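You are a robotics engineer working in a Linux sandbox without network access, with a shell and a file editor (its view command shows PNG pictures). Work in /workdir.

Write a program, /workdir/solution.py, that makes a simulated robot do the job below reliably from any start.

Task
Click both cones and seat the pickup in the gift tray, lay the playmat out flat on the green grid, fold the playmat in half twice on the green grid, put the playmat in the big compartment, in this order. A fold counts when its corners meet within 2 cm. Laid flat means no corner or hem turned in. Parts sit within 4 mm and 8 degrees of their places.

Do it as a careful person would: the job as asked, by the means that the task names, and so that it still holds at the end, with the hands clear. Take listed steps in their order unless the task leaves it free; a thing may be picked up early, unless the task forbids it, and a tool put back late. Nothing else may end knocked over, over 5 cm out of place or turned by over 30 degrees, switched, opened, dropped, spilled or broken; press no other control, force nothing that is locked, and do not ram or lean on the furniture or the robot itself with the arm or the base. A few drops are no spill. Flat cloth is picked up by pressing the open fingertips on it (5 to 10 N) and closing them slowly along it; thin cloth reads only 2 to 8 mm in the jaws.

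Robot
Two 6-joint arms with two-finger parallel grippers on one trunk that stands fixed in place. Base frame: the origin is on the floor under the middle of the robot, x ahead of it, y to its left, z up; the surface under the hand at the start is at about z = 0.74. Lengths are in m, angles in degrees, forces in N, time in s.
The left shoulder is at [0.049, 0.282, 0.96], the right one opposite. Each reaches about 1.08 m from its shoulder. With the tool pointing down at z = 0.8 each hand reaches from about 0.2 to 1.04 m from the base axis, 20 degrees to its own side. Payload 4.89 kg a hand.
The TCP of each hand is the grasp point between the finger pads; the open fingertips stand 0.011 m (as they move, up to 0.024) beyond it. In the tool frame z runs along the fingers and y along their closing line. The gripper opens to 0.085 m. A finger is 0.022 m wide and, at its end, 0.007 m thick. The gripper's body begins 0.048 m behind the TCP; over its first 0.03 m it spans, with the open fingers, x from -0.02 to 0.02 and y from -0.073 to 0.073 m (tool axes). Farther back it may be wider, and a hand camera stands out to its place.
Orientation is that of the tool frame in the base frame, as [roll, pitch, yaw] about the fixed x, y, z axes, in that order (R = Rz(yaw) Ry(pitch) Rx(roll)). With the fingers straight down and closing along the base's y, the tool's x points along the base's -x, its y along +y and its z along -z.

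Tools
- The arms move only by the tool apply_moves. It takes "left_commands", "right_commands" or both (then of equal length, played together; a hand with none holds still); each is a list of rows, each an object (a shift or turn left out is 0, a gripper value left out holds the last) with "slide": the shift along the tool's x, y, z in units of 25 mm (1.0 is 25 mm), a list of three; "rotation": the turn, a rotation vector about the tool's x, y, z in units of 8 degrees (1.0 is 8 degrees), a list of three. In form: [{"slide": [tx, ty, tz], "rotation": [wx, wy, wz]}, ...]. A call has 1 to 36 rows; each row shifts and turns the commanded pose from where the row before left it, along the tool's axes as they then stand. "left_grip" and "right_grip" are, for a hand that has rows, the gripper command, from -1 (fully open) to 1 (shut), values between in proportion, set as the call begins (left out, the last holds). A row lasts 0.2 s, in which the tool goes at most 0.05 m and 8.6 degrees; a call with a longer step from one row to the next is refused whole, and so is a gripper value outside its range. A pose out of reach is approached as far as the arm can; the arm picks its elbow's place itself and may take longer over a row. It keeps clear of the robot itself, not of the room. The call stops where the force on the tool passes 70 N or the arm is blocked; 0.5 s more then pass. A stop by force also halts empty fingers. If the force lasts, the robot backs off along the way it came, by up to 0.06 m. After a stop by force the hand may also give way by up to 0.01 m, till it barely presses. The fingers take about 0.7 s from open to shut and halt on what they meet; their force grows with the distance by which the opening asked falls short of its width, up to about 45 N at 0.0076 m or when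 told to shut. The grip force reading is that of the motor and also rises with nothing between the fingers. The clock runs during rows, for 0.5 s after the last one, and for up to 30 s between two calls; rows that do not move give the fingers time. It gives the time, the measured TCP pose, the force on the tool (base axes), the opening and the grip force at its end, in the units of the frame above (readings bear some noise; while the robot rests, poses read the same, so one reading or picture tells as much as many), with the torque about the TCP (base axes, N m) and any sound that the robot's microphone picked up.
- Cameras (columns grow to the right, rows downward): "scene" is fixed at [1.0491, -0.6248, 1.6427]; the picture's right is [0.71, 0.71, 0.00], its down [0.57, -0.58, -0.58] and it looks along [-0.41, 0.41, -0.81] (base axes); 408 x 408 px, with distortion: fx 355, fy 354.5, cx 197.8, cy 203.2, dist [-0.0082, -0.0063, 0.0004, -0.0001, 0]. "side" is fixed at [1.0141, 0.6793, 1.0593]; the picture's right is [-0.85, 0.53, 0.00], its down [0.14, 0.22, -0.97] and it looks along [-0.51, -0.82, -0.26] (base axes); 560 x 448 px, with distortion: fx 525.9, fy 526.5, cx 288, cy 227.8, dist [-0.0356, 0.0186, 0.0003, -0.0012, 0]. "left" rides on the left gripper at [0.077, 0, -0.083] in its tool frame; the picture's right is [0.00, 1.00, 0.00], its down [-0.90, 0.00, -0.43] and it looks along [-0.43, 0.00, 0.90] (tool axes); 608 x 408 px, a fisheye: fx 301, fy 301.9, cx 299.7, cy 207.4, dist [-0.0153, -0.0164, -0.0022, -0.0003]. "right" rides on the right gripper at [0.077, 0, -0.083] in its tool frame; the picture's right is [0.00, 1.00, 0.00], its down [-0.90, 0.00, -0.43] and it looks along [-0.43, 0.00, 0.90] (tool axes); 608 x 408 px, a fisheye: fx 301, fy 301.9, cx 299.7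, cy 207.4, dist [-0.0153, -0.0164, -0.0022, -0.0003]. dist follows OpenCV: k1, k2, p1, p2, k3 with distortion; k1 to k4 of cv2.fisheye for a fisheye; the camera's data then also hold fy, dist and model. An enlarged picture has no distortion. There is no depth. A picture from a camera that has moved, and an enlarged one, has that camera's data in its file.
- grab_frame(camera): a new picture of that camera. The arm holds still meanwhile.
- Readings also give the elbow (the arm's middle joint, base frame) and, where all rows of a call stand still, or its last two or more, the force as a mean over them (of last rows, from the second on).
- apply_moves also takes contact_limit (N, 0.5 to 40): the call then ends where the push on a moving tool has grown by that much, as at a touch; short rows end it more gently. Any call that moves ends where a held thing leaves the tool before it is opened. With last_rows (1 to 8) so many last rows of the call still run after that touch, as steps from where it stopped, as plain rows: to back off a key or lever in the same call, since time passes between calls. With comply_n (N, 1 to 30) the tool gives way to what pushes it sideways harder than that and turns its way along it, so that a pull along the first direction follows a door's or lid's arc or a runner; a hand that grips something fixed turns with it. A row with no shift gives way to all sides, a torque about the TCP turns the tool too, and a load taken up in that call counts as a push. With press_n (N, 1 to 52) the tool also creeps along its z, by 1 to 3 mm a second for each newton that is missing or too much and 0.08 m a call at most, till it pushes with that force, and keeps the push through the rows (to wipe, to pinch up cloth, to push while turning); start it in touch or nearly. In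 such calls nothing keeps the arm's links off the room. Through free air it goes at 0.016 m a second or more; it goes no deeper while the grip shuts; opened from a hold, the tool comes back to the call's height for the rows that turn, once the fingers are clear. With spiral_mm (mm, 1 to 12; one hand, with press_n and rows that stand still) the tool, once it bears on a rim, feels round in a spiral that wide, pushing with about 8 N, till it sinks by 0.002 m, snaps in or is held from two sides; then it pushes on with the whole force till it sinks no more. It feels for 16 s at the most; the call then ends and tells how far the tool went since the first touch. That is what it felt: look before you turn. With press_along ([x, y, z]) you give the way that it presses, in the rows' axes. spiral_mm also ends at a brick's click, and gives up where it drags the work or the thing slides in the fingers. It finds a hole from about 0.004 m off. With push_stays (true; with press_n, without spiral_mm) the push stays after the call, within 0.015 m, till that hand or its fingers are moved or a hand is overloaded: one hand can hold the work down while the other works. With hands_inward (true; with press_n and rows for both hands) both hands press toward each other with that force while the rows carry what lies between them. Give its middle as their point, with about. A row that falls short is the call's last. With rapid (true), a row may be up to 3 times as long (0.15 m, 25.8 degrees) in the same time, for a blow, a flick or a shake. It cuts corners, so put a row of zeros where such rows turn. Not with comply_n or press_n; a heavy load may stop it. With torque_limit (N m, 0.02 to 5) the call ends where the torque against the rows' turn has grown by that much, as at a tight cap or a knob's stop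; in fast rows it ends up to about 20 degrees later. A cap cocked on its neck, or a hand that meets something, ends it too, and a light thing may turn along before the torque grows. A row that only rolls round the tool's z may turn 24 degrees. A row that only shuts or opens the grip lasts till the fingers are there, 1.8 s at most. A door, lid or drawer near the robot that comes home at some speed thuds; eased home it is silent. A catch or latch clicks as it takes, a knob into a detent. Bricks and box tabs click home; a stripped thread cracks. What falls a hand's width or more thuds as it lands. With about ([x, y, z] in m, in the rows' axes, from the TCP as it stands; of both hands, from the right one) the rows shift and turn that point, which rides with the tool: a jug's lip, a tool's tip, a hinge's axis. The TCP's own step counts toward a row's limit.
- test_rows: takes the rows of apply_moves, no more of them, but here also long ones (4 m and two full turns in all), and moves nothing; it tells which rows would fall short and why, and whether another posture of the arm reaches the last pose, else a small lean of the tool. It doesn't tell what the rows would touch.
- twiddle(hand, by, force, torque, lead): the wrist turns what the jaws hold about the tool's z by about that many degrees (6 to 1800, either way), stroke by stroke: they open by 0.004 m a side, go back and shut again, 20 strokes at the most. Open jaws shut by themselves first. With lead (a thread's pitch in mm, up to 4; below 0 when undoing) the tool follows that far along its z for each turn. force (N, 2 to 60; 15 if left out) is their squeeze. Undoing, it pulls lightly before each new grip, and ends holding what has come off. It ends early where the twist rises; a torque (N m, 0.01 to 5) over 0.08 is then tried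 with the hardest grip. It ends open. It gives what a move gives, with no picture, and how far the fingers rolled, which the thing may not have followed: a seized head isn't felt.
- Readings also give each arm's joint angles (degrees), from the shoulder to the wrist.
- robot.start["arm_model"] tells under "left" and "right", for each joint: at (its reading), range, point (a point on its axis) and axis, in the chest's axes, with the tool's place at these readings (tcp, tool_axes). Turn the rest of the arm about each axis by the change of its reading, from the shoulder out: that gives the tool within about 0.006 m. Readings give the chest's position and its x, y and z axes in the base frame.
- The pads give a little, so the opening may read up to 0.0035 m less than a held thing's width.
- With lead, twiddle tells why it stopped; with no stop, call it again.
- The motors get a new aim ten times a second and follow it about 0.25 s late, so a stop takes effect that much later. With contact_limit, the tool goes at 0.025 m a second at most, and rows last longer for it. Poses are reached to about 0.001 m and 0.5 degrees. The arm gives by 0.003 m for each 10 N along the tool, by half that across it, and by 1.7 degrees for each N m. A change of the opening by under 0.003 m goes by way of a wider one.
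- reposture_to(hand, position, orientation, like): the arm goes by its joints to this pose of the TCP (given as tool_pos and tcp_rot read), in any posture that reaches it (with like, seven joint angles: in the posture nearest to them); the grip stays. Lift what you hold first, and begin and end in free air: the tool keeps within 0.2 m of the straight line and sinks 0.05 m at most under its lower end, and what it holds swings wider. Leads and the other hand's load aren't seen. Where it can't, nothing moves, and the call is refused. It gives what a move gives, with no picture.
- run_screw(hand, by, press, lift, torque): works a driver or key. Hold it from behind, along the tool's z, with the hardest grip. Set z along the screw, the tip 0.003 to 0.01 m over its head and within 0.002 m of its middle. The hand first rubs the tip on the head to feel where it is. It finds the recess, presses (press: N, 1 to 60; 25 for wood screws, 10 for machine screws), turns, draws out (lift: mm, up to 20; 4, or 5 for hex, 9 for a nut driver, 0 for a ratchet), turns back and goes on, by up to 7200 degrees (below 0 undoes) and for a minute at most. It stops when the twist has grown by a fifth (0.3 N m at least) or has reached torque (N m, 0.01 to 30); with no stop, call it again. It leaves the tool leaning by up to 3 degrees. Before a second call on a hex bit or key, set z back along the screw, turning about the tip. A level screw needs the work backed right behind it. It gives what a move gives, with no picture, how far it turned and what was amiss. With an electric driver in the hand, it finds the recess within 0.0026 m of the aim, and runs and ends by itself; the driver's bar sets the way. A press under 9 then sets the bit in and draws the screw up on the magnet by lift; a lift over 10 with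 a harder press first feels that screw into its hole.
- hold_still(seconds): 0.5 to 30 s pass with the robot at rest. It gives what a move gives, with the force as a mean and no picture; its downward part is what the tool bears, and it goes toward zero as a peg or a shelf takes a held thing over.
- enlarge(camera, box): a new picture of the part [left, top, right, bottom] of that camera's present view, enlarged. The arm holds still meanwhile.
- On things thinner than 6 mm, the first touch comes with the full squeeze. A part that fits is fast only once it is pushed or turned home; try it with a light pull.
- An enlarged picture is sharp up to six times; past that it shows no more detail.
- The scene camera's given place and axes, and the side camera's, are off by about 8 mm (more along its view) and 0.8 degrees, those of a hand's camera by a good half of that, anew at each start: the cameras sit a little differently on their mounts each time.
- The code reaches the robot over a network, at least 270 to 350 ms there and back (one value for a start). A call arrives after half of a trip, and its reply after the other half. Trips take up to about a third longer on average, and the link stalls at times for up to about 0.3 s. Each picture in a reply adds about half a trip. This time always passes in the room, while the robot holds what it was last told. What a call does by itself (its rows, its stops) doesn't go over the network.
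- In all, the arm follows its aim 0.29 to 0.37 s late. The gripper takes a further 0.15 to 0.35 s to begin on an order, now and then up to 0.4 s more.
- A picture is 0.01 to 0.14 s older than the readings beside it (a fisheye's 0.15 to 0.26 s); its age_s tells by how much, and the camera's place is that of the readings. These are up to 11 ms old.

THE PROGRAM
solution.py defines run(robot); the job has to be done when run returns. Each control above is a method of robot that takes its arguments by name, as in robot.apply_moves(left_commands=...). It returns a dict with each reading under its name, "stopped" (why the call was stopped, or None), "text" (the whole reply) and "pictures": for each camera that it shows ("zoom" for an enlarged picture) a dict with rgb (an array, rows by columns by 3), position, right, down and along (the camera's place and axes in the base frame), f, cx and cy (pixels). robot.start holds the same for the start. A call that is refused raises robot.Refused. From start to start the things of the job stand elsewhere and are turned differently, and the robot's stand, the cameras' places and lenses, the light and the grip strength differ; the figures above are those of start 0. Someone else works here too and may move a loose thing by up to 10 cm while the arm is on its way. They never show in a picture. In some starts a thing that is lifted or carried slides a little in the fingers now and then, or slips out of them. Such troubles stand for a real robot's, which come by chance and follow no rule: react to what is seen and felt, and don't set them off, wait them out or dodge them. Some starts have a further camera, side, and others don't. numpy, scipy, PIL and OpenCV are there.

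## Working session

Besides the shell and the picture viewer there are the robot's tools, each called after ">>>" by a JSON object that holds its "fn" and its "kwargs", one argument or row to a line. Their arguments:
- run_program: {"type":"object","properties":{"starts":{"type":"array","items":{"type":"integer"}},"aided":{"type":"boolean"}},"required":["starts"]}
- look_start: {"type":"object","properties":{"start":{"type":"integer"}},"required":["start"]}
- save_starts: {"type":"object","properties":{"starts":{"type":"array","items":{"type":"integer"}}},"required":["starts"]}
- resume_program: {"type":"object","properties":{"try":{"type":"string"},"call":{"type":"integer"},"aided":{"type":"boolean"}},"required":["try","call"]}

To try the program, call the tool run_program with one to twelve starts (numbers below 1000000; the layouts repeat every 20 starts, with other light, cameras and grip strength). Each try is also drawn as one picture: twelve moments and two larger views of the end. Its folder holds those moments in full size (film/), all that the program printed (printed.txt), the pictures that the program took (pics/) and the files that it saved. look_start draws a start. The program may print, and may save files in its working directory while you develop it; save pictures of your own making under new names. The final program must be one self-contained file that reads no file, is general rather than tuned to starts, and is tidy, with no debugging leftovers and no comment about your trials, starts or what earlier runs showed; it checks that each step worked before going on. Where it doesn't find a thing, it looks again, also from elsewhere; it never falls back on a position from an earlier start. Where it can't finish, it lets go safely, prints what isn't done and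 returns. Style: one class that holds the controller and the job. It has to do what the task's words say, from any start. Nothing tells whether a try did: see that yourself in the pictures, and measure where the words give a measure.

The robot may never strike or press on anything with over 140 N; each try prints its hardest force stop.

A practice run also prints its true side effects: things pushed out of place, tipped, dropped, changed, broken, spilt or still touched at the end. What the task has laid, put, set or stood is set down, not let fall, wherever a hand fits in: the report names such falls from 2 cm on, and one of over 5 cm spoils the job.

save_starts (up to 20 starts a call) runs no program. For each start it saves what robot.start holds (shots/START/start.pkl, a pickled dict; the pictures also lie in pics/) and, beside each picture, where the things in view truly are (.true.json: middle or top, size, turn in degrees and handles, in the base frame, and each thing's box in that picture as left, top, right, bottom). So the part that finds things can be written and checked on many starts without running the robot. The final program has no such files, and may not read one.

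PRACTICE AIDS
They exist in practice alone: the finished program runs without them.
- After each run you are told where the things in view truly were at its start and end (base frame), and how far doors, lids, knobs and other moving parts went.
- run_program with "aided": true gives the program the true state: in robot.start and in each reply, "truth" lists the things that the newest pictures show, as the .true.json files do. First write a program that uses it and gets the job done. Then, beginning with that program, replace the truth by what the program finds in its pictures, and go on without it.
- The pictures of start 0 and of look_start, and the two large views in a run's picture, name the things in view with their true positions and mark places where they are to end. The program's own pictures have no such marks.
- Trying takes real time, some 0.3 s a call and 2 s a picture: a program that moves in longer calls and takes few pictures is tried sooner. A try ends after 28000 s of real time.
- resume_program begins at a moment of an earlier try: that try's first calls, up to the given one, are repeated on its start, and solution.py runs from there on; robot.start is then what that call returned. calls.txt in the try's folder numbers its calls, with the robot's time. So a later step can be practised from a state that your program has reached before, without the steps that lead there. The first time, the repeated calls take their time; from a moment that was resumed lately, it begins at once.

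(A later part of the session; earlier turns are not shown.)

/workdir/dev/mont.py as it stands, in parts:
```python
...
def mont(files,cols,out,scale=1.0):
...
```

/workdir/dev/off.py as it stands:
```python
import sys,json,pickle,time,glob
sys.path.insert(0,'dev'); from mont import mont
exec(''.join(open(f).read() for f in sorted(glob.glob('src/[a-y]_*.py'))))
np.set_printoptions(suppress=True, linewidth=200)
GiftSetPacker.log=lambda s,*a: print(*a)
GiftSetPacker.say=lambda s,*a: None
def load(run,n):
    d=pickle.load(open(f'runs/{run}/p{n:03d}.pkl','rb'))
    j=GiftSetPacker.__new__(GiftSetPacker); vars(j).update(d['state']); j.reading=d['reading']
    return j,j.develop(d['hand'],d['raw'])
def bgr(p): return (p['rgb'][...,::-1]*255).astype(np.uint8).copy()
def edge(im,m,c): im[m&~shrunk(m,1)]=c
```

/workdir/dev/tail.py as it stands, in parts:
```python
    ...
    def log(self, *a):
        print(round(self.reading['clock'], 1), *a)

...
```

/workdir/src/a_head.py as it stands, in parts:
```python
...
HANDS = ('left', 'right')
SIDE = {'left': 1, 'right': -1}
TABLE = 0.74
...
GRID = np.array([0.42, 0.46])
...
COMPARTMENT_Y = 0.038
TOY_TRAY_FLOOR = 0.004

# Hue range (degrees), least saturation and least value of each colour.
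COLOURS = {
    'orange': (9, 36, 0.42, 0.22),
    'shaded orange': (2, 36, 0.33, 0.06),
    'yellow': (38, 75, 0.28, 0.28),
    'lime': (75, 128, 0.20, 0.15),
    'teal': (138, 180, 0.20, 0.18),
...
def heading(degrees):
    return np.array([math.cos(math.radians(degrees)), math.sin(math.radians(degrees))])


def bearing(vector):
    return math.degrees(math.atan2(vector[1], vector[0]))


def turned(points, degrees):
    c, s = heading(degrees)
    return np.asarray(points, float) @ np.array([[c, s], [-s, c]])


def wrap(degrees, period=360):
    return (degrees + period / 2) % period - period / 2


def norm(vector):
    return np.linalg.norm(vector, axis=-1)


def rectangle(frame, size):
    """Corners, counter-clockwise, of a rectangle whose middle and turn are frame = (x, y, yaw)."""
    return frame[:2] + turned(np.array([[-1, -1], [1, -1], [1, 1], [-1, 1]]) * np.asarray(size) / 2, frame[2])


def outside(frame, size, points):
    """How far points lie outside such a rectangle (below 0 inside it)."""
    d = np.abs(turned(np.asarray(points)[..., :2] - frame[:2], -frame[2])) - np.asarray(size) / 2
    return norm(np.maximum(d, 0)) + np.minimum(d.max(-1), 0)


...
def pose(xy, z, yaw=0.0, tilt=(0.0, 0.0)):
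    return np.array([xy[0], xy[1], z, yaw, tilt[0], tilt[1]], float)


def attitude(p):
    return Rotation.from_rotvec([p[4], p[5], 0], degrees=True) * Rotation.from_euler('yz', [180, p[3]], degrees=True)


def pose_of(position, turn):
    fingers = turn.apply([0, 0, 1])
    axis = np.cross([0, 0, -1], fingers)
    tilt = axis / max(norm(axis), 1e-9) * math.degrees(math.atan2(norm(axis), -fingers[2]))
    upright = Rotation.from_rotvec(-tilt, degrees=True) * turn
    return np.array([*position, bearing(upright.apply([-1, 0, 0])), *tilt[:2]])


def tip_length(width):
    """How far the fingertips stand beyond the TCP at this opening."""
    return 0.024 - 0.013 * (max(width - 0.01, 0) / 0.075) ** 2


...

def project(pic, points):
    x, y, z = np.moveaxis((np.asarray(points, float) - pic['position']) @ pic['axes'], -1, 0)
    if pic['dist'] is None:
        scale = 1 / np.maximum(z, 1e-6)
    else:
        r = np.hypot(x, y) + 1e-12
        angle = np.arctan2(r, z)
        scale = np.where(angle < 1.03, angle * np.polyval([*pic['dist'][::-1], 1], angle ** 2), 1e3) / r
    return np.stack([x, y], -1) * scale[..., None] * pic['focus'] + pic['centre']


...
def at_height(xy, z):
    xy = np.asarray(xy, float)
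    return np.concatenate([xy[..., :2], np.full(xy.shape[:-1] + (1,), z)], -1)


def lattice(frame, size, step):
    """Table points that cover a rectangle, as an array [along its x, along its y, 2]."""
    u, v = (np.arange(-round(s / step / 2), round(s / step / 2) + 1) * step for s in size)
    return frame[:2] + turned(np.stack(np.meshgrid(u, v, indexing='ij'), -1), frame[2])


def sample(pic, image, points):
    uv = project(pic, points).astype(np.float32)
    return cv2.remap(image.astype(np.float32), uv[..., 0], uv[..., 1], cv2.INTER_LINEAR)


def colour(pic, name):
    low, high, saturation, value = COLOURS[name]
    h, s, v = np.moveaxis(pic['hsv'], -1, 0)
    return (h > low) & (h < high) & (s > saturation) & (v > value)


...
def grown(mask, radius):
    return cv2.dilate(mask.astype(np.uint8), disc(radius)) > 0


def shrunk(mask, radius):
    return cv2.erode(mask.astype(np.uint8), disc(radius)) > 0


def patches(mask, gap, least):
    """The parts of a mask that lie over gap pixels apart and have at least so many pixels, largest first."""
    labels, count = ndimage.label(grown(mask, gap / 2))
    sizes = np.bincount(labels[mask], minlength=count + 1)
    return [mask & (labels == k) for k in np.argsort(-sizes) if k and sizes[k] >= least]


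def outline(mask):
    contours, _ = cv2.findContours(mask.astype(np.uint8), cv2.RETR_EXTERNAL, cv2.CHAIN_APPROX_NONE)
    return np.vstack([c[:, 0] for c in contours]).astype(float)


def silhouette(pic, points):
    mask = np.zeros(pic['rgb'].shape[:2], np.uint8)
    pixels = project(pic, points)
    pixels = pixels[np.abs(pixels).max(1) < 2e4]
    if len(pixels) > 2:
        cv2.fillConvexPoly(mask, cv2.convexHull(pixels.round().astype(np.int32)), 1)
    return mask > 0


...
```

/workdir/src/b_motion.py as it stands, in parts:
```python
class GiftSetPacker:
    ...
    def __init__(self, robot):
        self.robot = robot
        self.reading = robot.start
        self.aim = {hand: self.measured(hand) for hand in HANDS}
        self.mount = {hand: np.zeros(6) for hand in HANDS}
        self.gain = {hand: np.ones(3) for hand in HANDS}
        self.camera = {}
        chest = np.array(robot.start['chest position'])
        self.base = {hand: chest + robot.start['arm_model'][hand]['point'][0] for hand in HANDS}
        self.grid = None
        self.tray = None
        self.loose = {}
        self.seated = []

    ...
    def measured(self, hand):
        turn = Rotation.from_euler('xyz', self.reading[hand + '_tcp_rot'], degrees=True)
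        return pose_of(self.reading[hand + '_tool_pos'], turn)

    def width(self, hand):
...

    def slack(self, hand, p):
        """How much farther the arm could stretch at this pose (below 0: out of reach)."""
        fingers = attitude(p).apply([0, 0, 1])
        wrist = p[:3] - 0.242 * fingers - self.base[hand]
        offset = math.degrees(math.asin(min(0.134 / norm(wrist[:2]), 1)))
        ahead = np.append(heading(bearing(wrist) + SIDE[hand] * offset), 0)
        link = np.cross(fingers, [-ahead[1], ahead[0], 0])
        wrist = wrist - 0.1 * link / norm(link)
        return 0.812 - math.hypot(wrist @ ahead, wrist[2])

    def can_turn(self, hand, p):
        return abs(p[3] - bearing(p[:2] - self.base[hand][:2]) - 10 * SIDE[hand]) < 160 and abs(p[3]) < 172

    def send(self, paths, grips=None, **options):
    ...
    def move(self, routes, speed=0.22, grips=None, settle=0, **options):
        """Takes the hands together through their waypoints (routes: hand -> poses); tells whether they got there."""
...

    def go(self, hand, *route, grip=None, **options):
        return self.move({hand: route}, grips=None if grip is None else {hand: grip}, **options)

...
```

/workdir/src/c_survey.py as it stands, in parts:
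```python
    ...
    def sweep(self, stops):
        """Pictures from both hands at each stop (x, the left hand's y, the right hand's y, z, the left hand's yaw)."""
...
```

View /workdir/view/m.png

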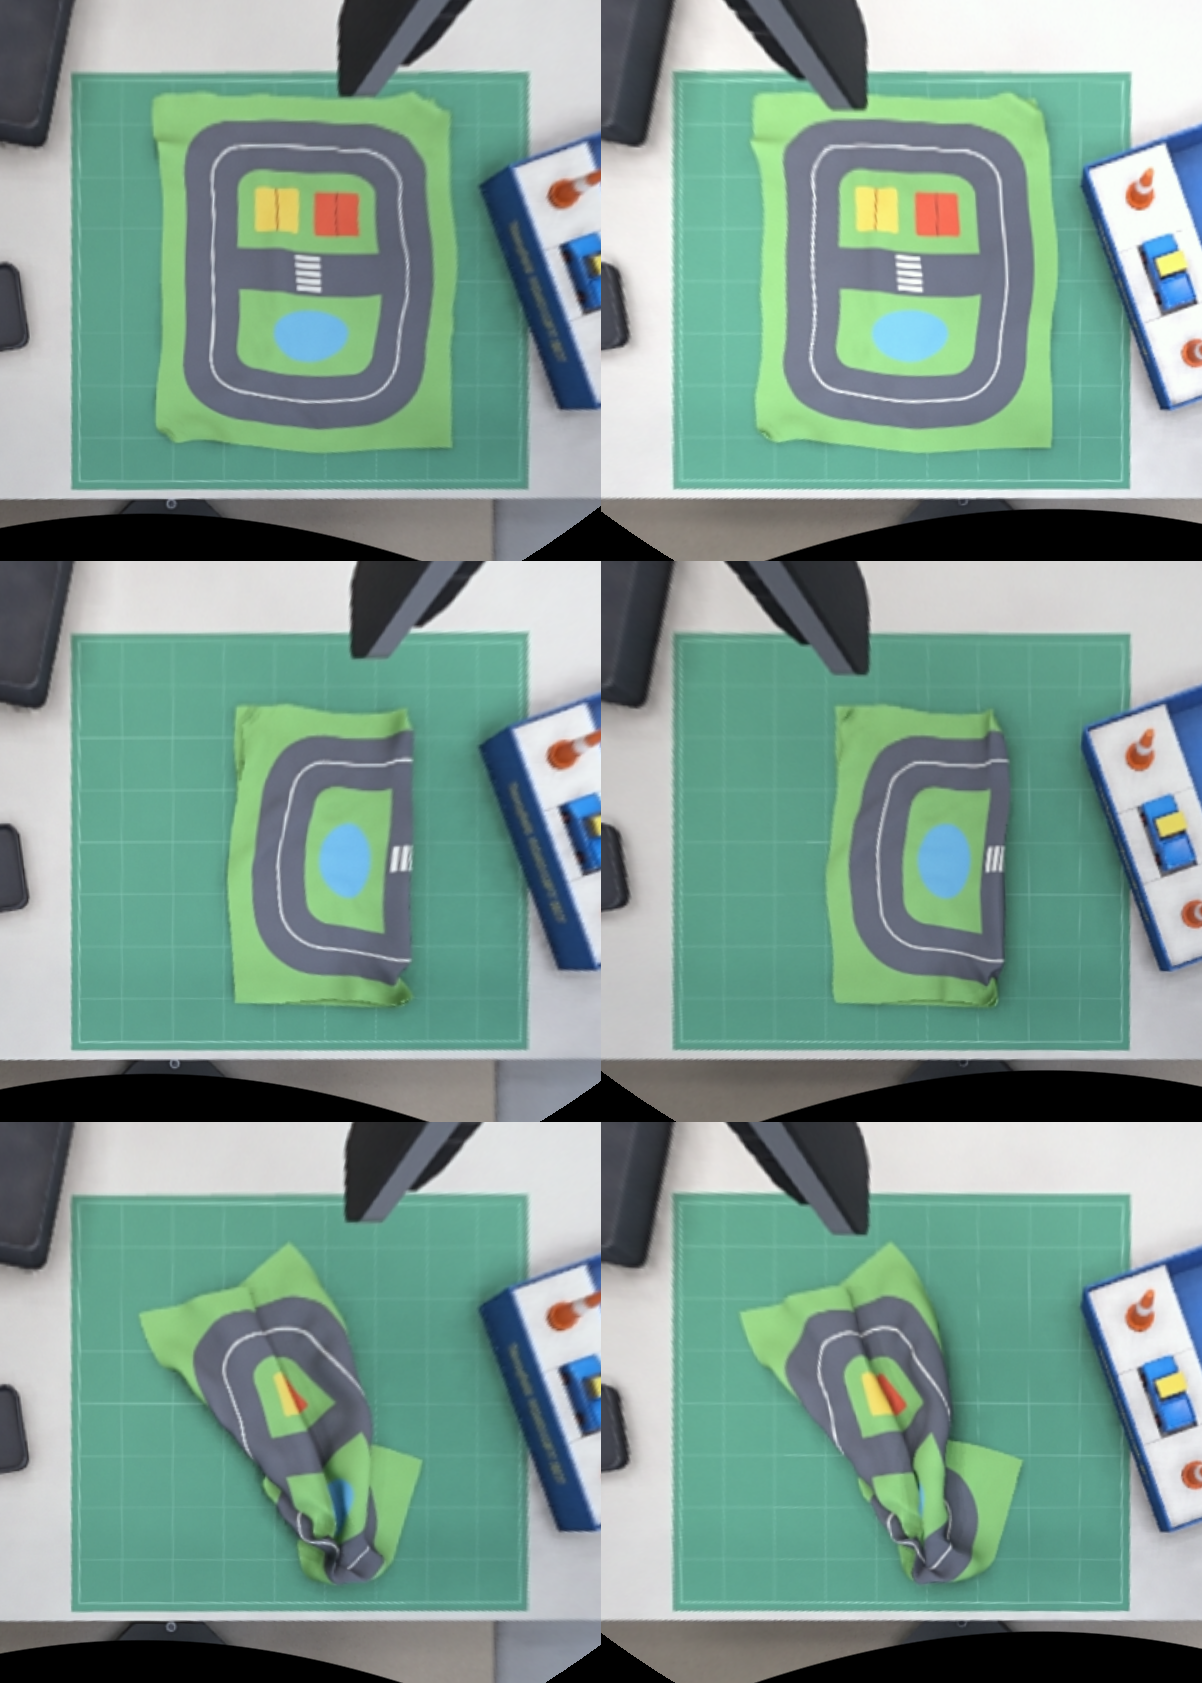

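```bash
cd /workdir; python3 - <<'EOF'
import re
s=open('src/a_head.py').read()
s=s.replace("""TOY_TRAY_FLOOR = 0.004
""","""TOY_TRAY_FLOOR = 0.004

MAT = np.array([0.36, 0.30])
ROAD = np.array([0.305, 0.245])
ROAD_BEND = 0.07
MAP_STEP = 0.001
SHUT_TIP = 0.024
""")
s=s.replace("""    'lime': (75, 128, 0.20, 0.15),""","""    'lime': (75, 132, 0.17, 0.15),
    'road': (190, 275, 0.07, 0.18),""")
s=s.replace('''def project(pic, points):''','''def gripper_balls(p):
    """Middles and radii of balls that cover the gripper, its camera and the wrist at this pose."""
    balls = np.array([(0, 0.02, 0.01, 0.012), (0, -0.02, 0.01, 0.012), (0, 0.038, -0.035, 0.024), (0, -0.038, -0.035, 0.024),
                      (0.08, 0, -0.09, 0.028), (-0.046, 0, -0.115, 0.022),
                      *[(0, 0, -back, 0.043) for back in (0.07, 0.11, 0.15, 0.19, 0.24, 0.27)]])
    return p[:3] + attitude(p).apply(balls[:, :3]), balls[:, 3]


def project(pic, points):''')
open('src/a_head.py','w').write(s)
s=open('src/b_motion.py').read()
s=s.replace("""        self.aim = {hand: self.measured(hand) for hand in HANDS}
        self.mount = {hand: np.zeros(6) for hand in HANDS}""","""        self.mount = {hand: np.zeros(6) for hand in HANDS}""")
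s=s.replace("""        self.grid = None
""","""        self.aim = {hand: self.measured(hand) for hand in HANDS}
        self.grid = None
""")
s=s.replace("""        return pose_of(self.reading[hand + '_tool_pos'], turn)
""","""        now = pose_of(self.reading[hand + '_tool_pos'], turn)
        now[3] = self.easiest_yaw(hand, now) + wrap(now[3] - self.easiest_yaw(hand, now))
        return now
""")
s=s.replace("""    def slack(self, hand, p):
        \"\"\"How much farther the arm could stretch at this pose (below 0: out of reach).\"\"\"
        fingers = attitude(p).apply([0, 0, 1])
        wrist = p[:3] - 0.242 * fingers - self.base[hand]
        offset = math.degrees(math.asin(min(0.134 / norm(wrist[:2]), 1)))
        ahead = np.append(heading(bearing(wrist) + SIDE[hand] * offset), 0)
        link = np.cross(fingers, [-ahead[1], ahead[0], 0])
        wrist = wrist - 0.1 * link / norm(link)
        return 0.812 - math.hypot(wrist @ ahead, wrist[2])

    def can_turn(self, hand, p):
        return abs(p[3] - bearing(p[:2] - self.base[hand][:2]) - 10 * SIDE[hand]) < 160 and abs(p[3]) < 172
""","""    def wrist(self, hand, p):
        \"\"\"Where the wrist's middle joint is at this pose, and the level direction of the arm's plane.\"\"\"
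        fingers = attitude(p).apply([0, 0, 1])
        flange = p[:3] - 0.242 * fingers
        span = flange - self.base[hand]
        ahead = np.append(heading(bearing(span) + SIDE[hand] * math.degrees(math.asin(min(0.134 / norm(span[:2]), 1)))), 0)
        link = np.cross(fingers, [-ahead[1], ahead[0], 0])
        return flange - 0.1 * link / norm(link), ahead

    def slack(self, hand, p):
        \"\"\"How much farther the arm could stretch at this pose (below 0: out of reach).\"\"\"
        joint, ahead = self.wrist(hand, p)
        span = joint - self.base[hand]
        return 0.812 - math.hypot(span @ ahead, span[2])

    def easiest_yaw(self, hand, p):
        return bearing(p[:2] - self.base[hand][:2]) + 10 * SIDE[hand]

    def can_turn(self, hand, p):
        return abs(p[3] - self.easiest_yaw(hand, p)) < 160

    def eased(self, hand, p):
        \"\"\"The pose with the fingers leaning, about their tips, away from the arm's base as far as the reach needs.\"\"\"
        for lean in range(0, 41, 2):
            eased = leaning(p, bearing(p[:2] - self.base[hand][:2]), lean)
            if self.slack(hand, eased) > 0.012:
                break
        return eased

    def clearance(self, poses):
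        \"\"\"The gap between the two hands and wrists at these poses (hand -> pose).\"\"\"
        balls = []
        for hand, p in poses.items():
            middles, radii = gripper_balls(p)
            joint, ahead = self.wrist(hand, p)
            outward = SIDE[hand] * np.array([-ahead[1], ahead[0], 0])
            links = [(joint + middles[-2]) / 2, joint - 0.02 * outward, joint + 0.04 * outward, joint + 0.1 * outward]
            balls.append((np.vstack([middles, links]), np.append(radii, [0.043] * 4)))
        (a, r), (b, s) = balls
        return (norm(a[:, None] - b) - r[:, None] - s).min()

    def margin(self, steps):
        \"\"\"The least room, in reach and between the hands, over a list of poses (hand -> pose); below 0 they can't be taken.\"\"\"
        room = [self.slack(hand, p) if self.can_turn(hand, p) else -1 for step in steps for hand, p in step.items()]
        return min(room + [self.clearance(step) for step in steps if len(step) == 2])
""")
s=s.replace("""    def go(self, hand, *route, grip=None, **options):""","""    def follow(self, steps, **options):
        \"\"\"Takes the hands through a list of poses (hand -> pose).\"\"\"
        return self.move({hand: [step[hand] for step in steps] for hand in steps[0]}, **options)

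    def go(self, hand, *route, grip=None, **options):""")
open('src/b_motion.py','w').write(s)
s=open('src/a_head.py').read()
s=s.replace('''def tip_length(width):''','''def leaning(p, way, degrees):
    """An upright pose leant about its shut fingertips, so that the fingers point toward a compass direction."""
    x, y = heading(way)
    leant = p + [0, 0, 0, 0, degrees * y, -degrees * x]
    leant[:3] += attitude(p).apply([0, 0, SHUT_TIP]) - attitude(leant).apply([0, 0, SHUT_TIP])
    return leant


def tip_length(width):''')
s=s.replace("return 0.024 - 0.013 * (max","return SHUT_TIP - 0.013 * (max")
open('src/a_head.py','w').write(s)
EOF
cat > src/e_matview.py <<'EOF'
    # ------------------------------------------------------ seeing the playmat

    def chart(self, pics, level=TABLE + 0.002):
        """A map of the grid and its surroundings, each spot from the nearest camera that sees it: points and masks."""
        points = lattice(np.r_[self.grid[:2], 0], GRID + 0.24, MAP_STEP)
        spots = at_height(points, level)
        blind = np.array([sample(pic, ~pic['hidden'], spots) < 1 for pic in pics])
        best = np.argmin(10 * blind + [norm(spots - pic['position']) for pic in pics], 0)
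        rgb = np.take_along_axis(np.array([sample(pic, pic['rgb'], spots) for pic in pics]), best[None, ..., None], 0)[0]
        image = {'hsv': cv2.cvtColor(cv2.GaussianBlur(rgb, (0, 0), 0.7), cv2.COLOR_RGB2HSV)}
        seen = ~blind.all(0)
        on_grid = outside(self.grid, GRID, points) < -0.003
        saturation, value = image['hsv'][..., 1], image['hsv'][..., 2]
        bare = colour(image, 'teal') | (~on_grid & (saturation < 0.12) & (value > 0.62))
        lime = cleaned(colour(image, 'lime') & seen, 1)
        road = cleaned(colour(image, 'road') & (saturation < 0.35) & ~bare & seen, 2)
        cloth = lime | cleaned(on_grid & seen & ~bare, 3) | (road & grown(lime, 55) & (value > 0.3))
        found = [patch for patch in patches(~cleaned(~cloth, 2), 1, 4000) if (patch & lime).sum() > 1500]
        cloth = ndimage.binary_fill_holes(found[0]) if found else np.zeros_like(cloth)
        return {'points': points, 'rgb': rgb, 'seen': seen, 'bare': bare & seen, 'cloth': cloth, 'lime': lime & cloth, 'road': road & cloth}

    def scan(self):
        """Looks at the grid from above with both hands."""
        x, y = self.grid[:2]
        return self.chart(self.sweep([(x - 0.04, y + 0.13, y - 0.13, TABLE + 0.33, 0)]))

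    def mat_corners(self, chart):
        """The mat's own corners that lie open: for each its tip and the directions of its two hems.

        Seen from above with the tip pointing ahead, the first hem runs off to the left and the second to the right.
        """
        if not chart['cloth'].any():
            return []
        rim = rim_of(chart, chart['cloth'])
        ahead, behind = np.roll(rim, -15, 0) - rim, np.roll(rim, 15, 0) - rim
        angles = np.degrees(np.arctan2(cross(ahead, behind), (ahead * behind).sum(1))) % 360
        corners = []
        for k in np.flatnonzero((angles == ndimage.minimum_filter1d(angles, 41, mode='wrap')) & (angles < 140)):
            hems = [rim[(k + sense * np.arange(12, 46)) % len(rim)] for sense in (1, -1)]
            ways = [bearing(hem[-10:].mean(0) - hem[:10].mean(0)) for hem in hems]
            span = (ways[1] - ways[0]) % 360
            inside = rim[k] + np.array([[r * heading(ways[0] + share * span) for share in np.linspace(0.2, 0.8, 7)]
                                        for r in np.linspace(0.008, 0.04, 9)])
            around = rim[k] + np.array([[0.012 * heading(ways[0] + span / 2 + a) for a in range(100, 261, 20)]])
            if 50 < span < 125 and read(chart, 'lime', inside).mean() > 0.93 and read(chart, 'bare', around).mean() > 0.6:
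                corners.append({'tip': rim[k], 'hems': [rim[(k + sense * np.arange(70)) % len(rim)] for sense in (1, -1)], 'ways': ways})
        return corners

    def fit_print(self, chart, frame, least):
        """Fits the outer edge of the printed ring road, starting from the mat's frame (x along its long side).

        Gives the middle and the axes (rows) that take points of the mat to the table, or None if the print isn't flat.
        """
        if chart['road'].sum() < 3000:
            return None
        hull = np.zeros(chart['road'].shape, np.uint8)
        cv2.fillConvexPoly(hull, cv2.convexHull(outline(patches(chart['road'], 6, 1)[0]).astype(np.int32)), 1)
        edge = chart['points'][grown(chart['road'], 2) & chart['lime'] & ~shrunk(hull, 8)]
        if len(edge) < least:
            return None

        def axes(x):
            return turned([[1 + x[3], x[5]], [x[5], 1 + x[4]]], frame[2] + math.degrees(x[2]))

        def misfit(x):
            local = (edge[::3] - frame[:2] - x[:2]) @ np.linalg.inv(axes(x))
            return np.append((outside(np.zeros(3), ROAD - 2 * ROAD_BEND, local) - ROAD_BEND - 0.001) * 1000, x[3:] * 200)

        fit = least_squares(misfit, np.zeros(6), loss='soft_l1', f_scale=2, x_scale=0.01)
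        self.log('print', (frame[:2] + fit.x[:2]).round(4), round(frame[2] + math.degrees(fit.x[2]), 1), fit.x[3:].round(3), len(edge), np.percentile(np.abs(fit.fun[:-3]), [50, 90, 99]).round(1))
        if np.percentile(np.abs(fit.fun[:-3]), 90) > 7 or np.abs(fit.x[3:]).max() > 0.08:
            return None
        return frame[:2] + fit.x[:2], axes(fit.x)

    def box_of(self, chart):
        """Middle and turn (x along the long side), and size, of the least rectangle round the cloth."""
        middle, size, yaw = cv2.minAreaRect(chart['points'][chart['cloth']].astype(np.float32))
        return np.array([*middle, wrap(yaw + 90 * (size[0] < size[1]), 180)]), np.array(sorted(size, reverse=True))

EOF
python3 - <<'EOF'
s=open('/workdir/src/a_head.py').read()
s=s.replace('''def patches(mask, gap, least):''','''def cleaned(mask, radius):
    return grown(shrunk(mask, radius), radius)


def patches(mask, gap, least):''')
s=s.replace('''def silhouette(pic, points):''','''def read(chart, name, points):
    """A chart's mask at these table points."""
    index = np.clip(np.round((points - chart['points'][0, 0]) / MAP_STEP).astype(int), 0, np.array(chart[name].shape) - 1)
    return chart[name][index[..., 0], index[..., 1]]


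def rim_of(chart, mask):
    """The outline of a patch of a chart, counter-clockwise, as table points one map step apart."""
    rim = chart['points'][0, 0] + outline(mask)[:, ::-1] * MAP_STEP
    if cross(rim, np.roll(rim, -1, 0)).sum() < 0:
        rim = rim[::-1]
    rim = ndimage.gaussian_filter1d(rim, 1.5, axis=0, mode='wrap')
    run = np.append(0, np.cumsum(norm(np.diff(rim, axis=0))))
    return np.stack([np.interp(np.arange(0, run[-1], MAP_STEP), run, values) for values in rim.T], 1)


def silhouette(pic, points):''')
s=s.replace('''def rectangle(frame, size):''','''def cross(a, b):
    return a[..., 0] * b[..., 1] - a[..., 1] * b[..., 0]


def rectangle(frame, size):''')
open('/workdir/src/a_head.py','w').write(s)
EOF
cat > dev/draw.py <<'EOF'
def draw(chart, corners=(), fit=None, marks=(), lines=()):
    im = (chart['rgb'][..., ::-1] * 255).astype(np.uint8).copy()
    im[chart['cloth'] & ~shrunk(chart['cloth'], 1)] = (0, 0, 255)
    im[~chart['seen']] //= 3
    def px(p):
        q = (np.asarray(p)[:2] - chart['points'][0, 0]) / MAP_STEP
        return int(round(q[1])), int(round(q[0]))
    for c in corners:
        for w, col in zip(c['ways'], ((255, 0, 0), (0, 255, 255))):
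            cv2.line(im, px(c['tip']), px(c['tip'] + 0.03 * heading(w)), col, 1)
        cv2.circle(im, px(c['tip']), 4, (255, 255, 255), 1)
    if fit is not None:
        r = fit[0] + rectangle(np.zeros(3), MAT) @ fit[1]
        for a, b in zip(r, np.roll(r, 1, 0)): cv2.line(im, px(a), px(b), (255, 255, 255), 1)
    for p in marks: cv2.circle(im, px(p), 3, (255, 0, 255), 1)
    for a, b in lines: cv2.line(im, px(a), px(b), (255, 0, 255), 1)
    return im[::-1, ::-1].copy()
EOF
cat > dev/t8.py <<'EOF'
exec(open('dev/off.py').read()); exec(open('dev/draw.py').read())
ims=[]
for run,ns in [('021_start0',(1,2)),('025_start0',(1,2)),('020_start0',(1,2)),('027_start0',(1,2)),('027_start0',(3,4)),('026_start0',(1,2))]:
    j,p=load(run,ns[0]); _,q=load(run,ns[1])
    t=time.time(); ch=j.chart([p,q]); t1=time.time()
    cs=j.mat_corners(ch); box,size=j.box_of(ch)
    print(run,box.round(3),size.round(3),[(c['tip'].round(3).tolist(),np.round(c['ways']).tolist()) for c in cs],round(t1-t,2))
    fit=j.fit_print(ch,box,800)
    if run=='025_start0': fit=j.fit_print(ch,np.r_[box[:2]+0.09*heading(box[2]-90),box[2]+90],400)
    ims.append(draw(ch,cs,fit)[70:-70,70:-70])
mont(ims,3,'view/m.png',1)
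EOF
python3 dev/t8.py
```

```text
021_start0 [ 0.608 -0.093  0.   ] [0.36  0.304] [([0.435, -0.238], [0.0, 90.0]), ([0.779, -0.223], [86.0, -169.0]), ([0.783, 0.056], [-176.0, -88.0]), ([0.454, 0.054], [-97.0, -2.0]), ([0.438, 0.034], [-93.0, 19.0])] 0.44
025_start0 [ 0.586 -0.106 -2.095] [0.3   0.179] [([0.734, -0.027], [179.0, -88.0]), ([0.44, -0.026], [-91.0, 4.0])] 0.42
020_start0 [ 0.579 -0.085 29.157] [0.342 0.181] [([0.542, -0.209], [73.0, 164.0]), ([0.759, -0.078], [130.0, -144.0]), ([0.687, 0.071], [-156.0, -80.0])] 0.37
027_start0 [ 0.561  0.124 13.912] [0.432 0.151] [([0.772, 0.111], [83.0, 175.0])] 0.41
027_start0 [0.562 0.036 5.217] [0.354 0.121] [([0.738, 0.055], [124.0, -135.0]), ([0.709, 0.101], [-124.0, -55.0])] 0.39
026_start0 [  0.635  -0.112 -90.   ] [0.186 0.176] [([0.56, -0.021], [-94.0, -2.0])] 0.34
```

View /workdir/view/m.png

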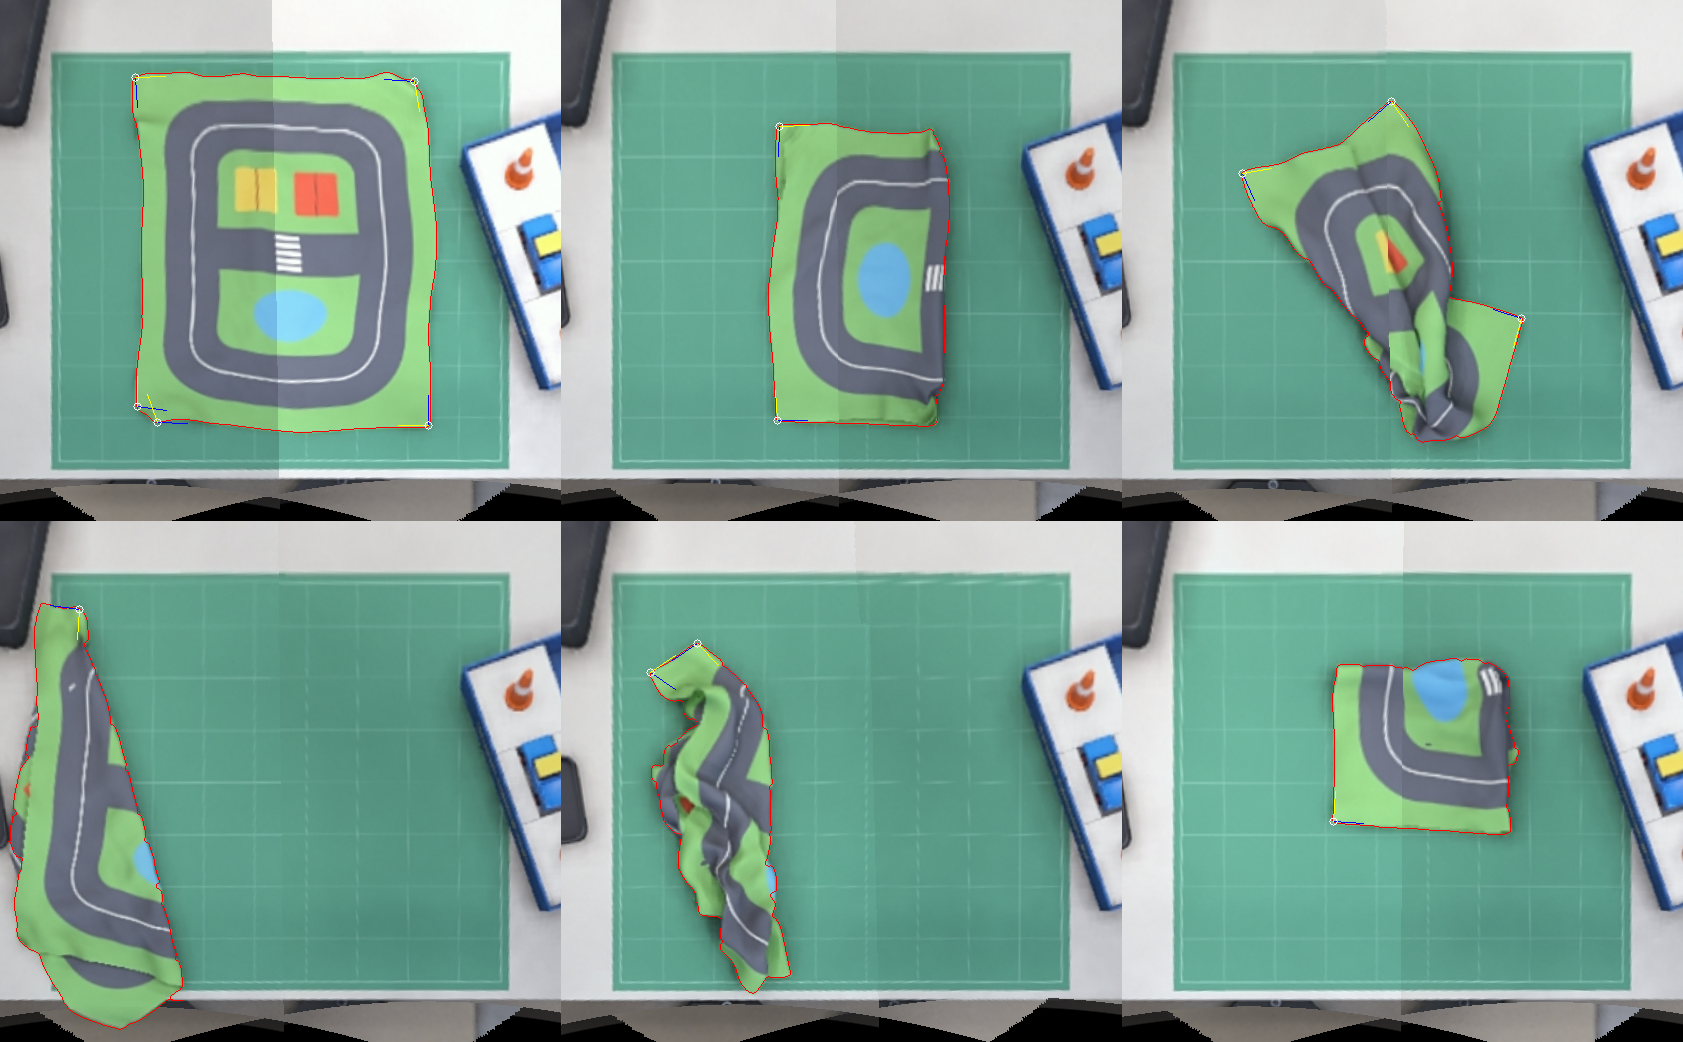

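```bash
cd /workdir; python3 - <<'EOF'
s=open('src/e_matview.py').read()
a=s.index("        hull = np.zeros(chart['road'].shape"); b=s.index("        if len(edge) < least:")
s=s[:a]+"""        road = patches(chart['road'], 8, 1)[0]
        edge = rim_of(chart, patches(shrunk(grown(road, 5), 5), 1, 1)[0])
        hull = cv2.convexHull(edge.astype(np.float32))
        edge = edge[read(dict(chart, border=grown(chart['lime'], 6)), 'border', edge)]
        edge = edge[[cv2.pointPolygonTest(hull, tuple(map(float, point)), True) < 0.012 for point in edge]]
"""+s[b:]
s=s.replace("- ROAD_BEND - 0.001) * 1000","- ROAD_BEND) * 1000")
open('src/e_matview.py','w').write(s)
EOF
cat >> dev/t8.py <<'EOF'
j,p=load('021_start0',1); _,q=load('021_start0',2); ch=j.chart([p,q]); box,size=j.box_of(ch)
for b in (0.06,0.065,0.07,0.075,0.08):
    ROAD_BEND=b; print(b); j.fit_print(ch,box,500)
EOF
sed -i 's/box,800/box,600/; s/box\[2\]+90\],400/box[2]+90],300/' dev/t8.py; python3 dev/t8.py
```

```text
021_start0 [ 0.608 -0.093  0.   ] [0.36  0.304] [([0.435, -0.238], [0.0, 90.0]), ([0.779, -0.223], [86.0, -169.0]), ([0.783, 0.056], [-176.0, -88.0]), ([0.454, 0.054], [-97.0, -2.0]), ([0.438, 0.034], [-93.0, 19.0])] 0.43
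print [ 0.607  -0.0953] -1.5 [-0.019 -0.023  0.008] 971 [1.5 4.2 9.8]
025_start0 [ 0.586 -0.106 -2.095] [0.3   0.179] [([0.734, -0.027], [179.0, -88.0]), ([0.44, -0.026], [-91.0, 4.0])] 0.39
print [ 0.5791 -0.199 ] 85.3 [-0.003 -0.038 -0.004] 465 [1.1 2.7 8.9]
020_start0 [ 0.579 -0.085 29.157] [0.342 0.181] [([0.542, -0.209], [73.0, 164.0]), ([0.759, -0.078], [130.0, -144.0]), ([0.687, 0.071], [-156.0, -80.0])] 0.37
027_start0 [ 0.561  0.124 13.912] [0.432 0.151] [([0.772, 0.111], [83.0, 175.0])] 0.39
027_start0 [0.562 0.036 5.217] [0.354 0.121] [([0.738, 0.055], [124.0, -135.0]), ([0.709, 0.101], [-124.0, -55.0])] 0.37
026_start0 [  0.635  -0.112 -90.   ] [0.186 0.176] [([0.56, -0.021], [-94.0, -2.0])] 0.34
0.06
print [ 0.6071 -0.0951] -1.5 [-0.026 -0.028  0.016] 971 [1.4 4.8 5.6]
0.065
print [ 0.6071 -0.0952] -1.5 [-0.023 -0.026  0.012] 971 [1.6 4.2 7.6]
0.07
print [ 0.607  -0.0953] -1.5 [-0.019 -0.023  0.008] 971 [1.5 4.2 9.8]
0.075
print [ 0.6068 -0.0956] -1.5 [-0.015 -0.019  0.007] 971 [ 1.6  3.9 11.6]
0.08
print [ 0.6067 -0.0959] -1.5 [-0.011 -0.015  0.008] 971 [ 1.9  5.  13.2]
```

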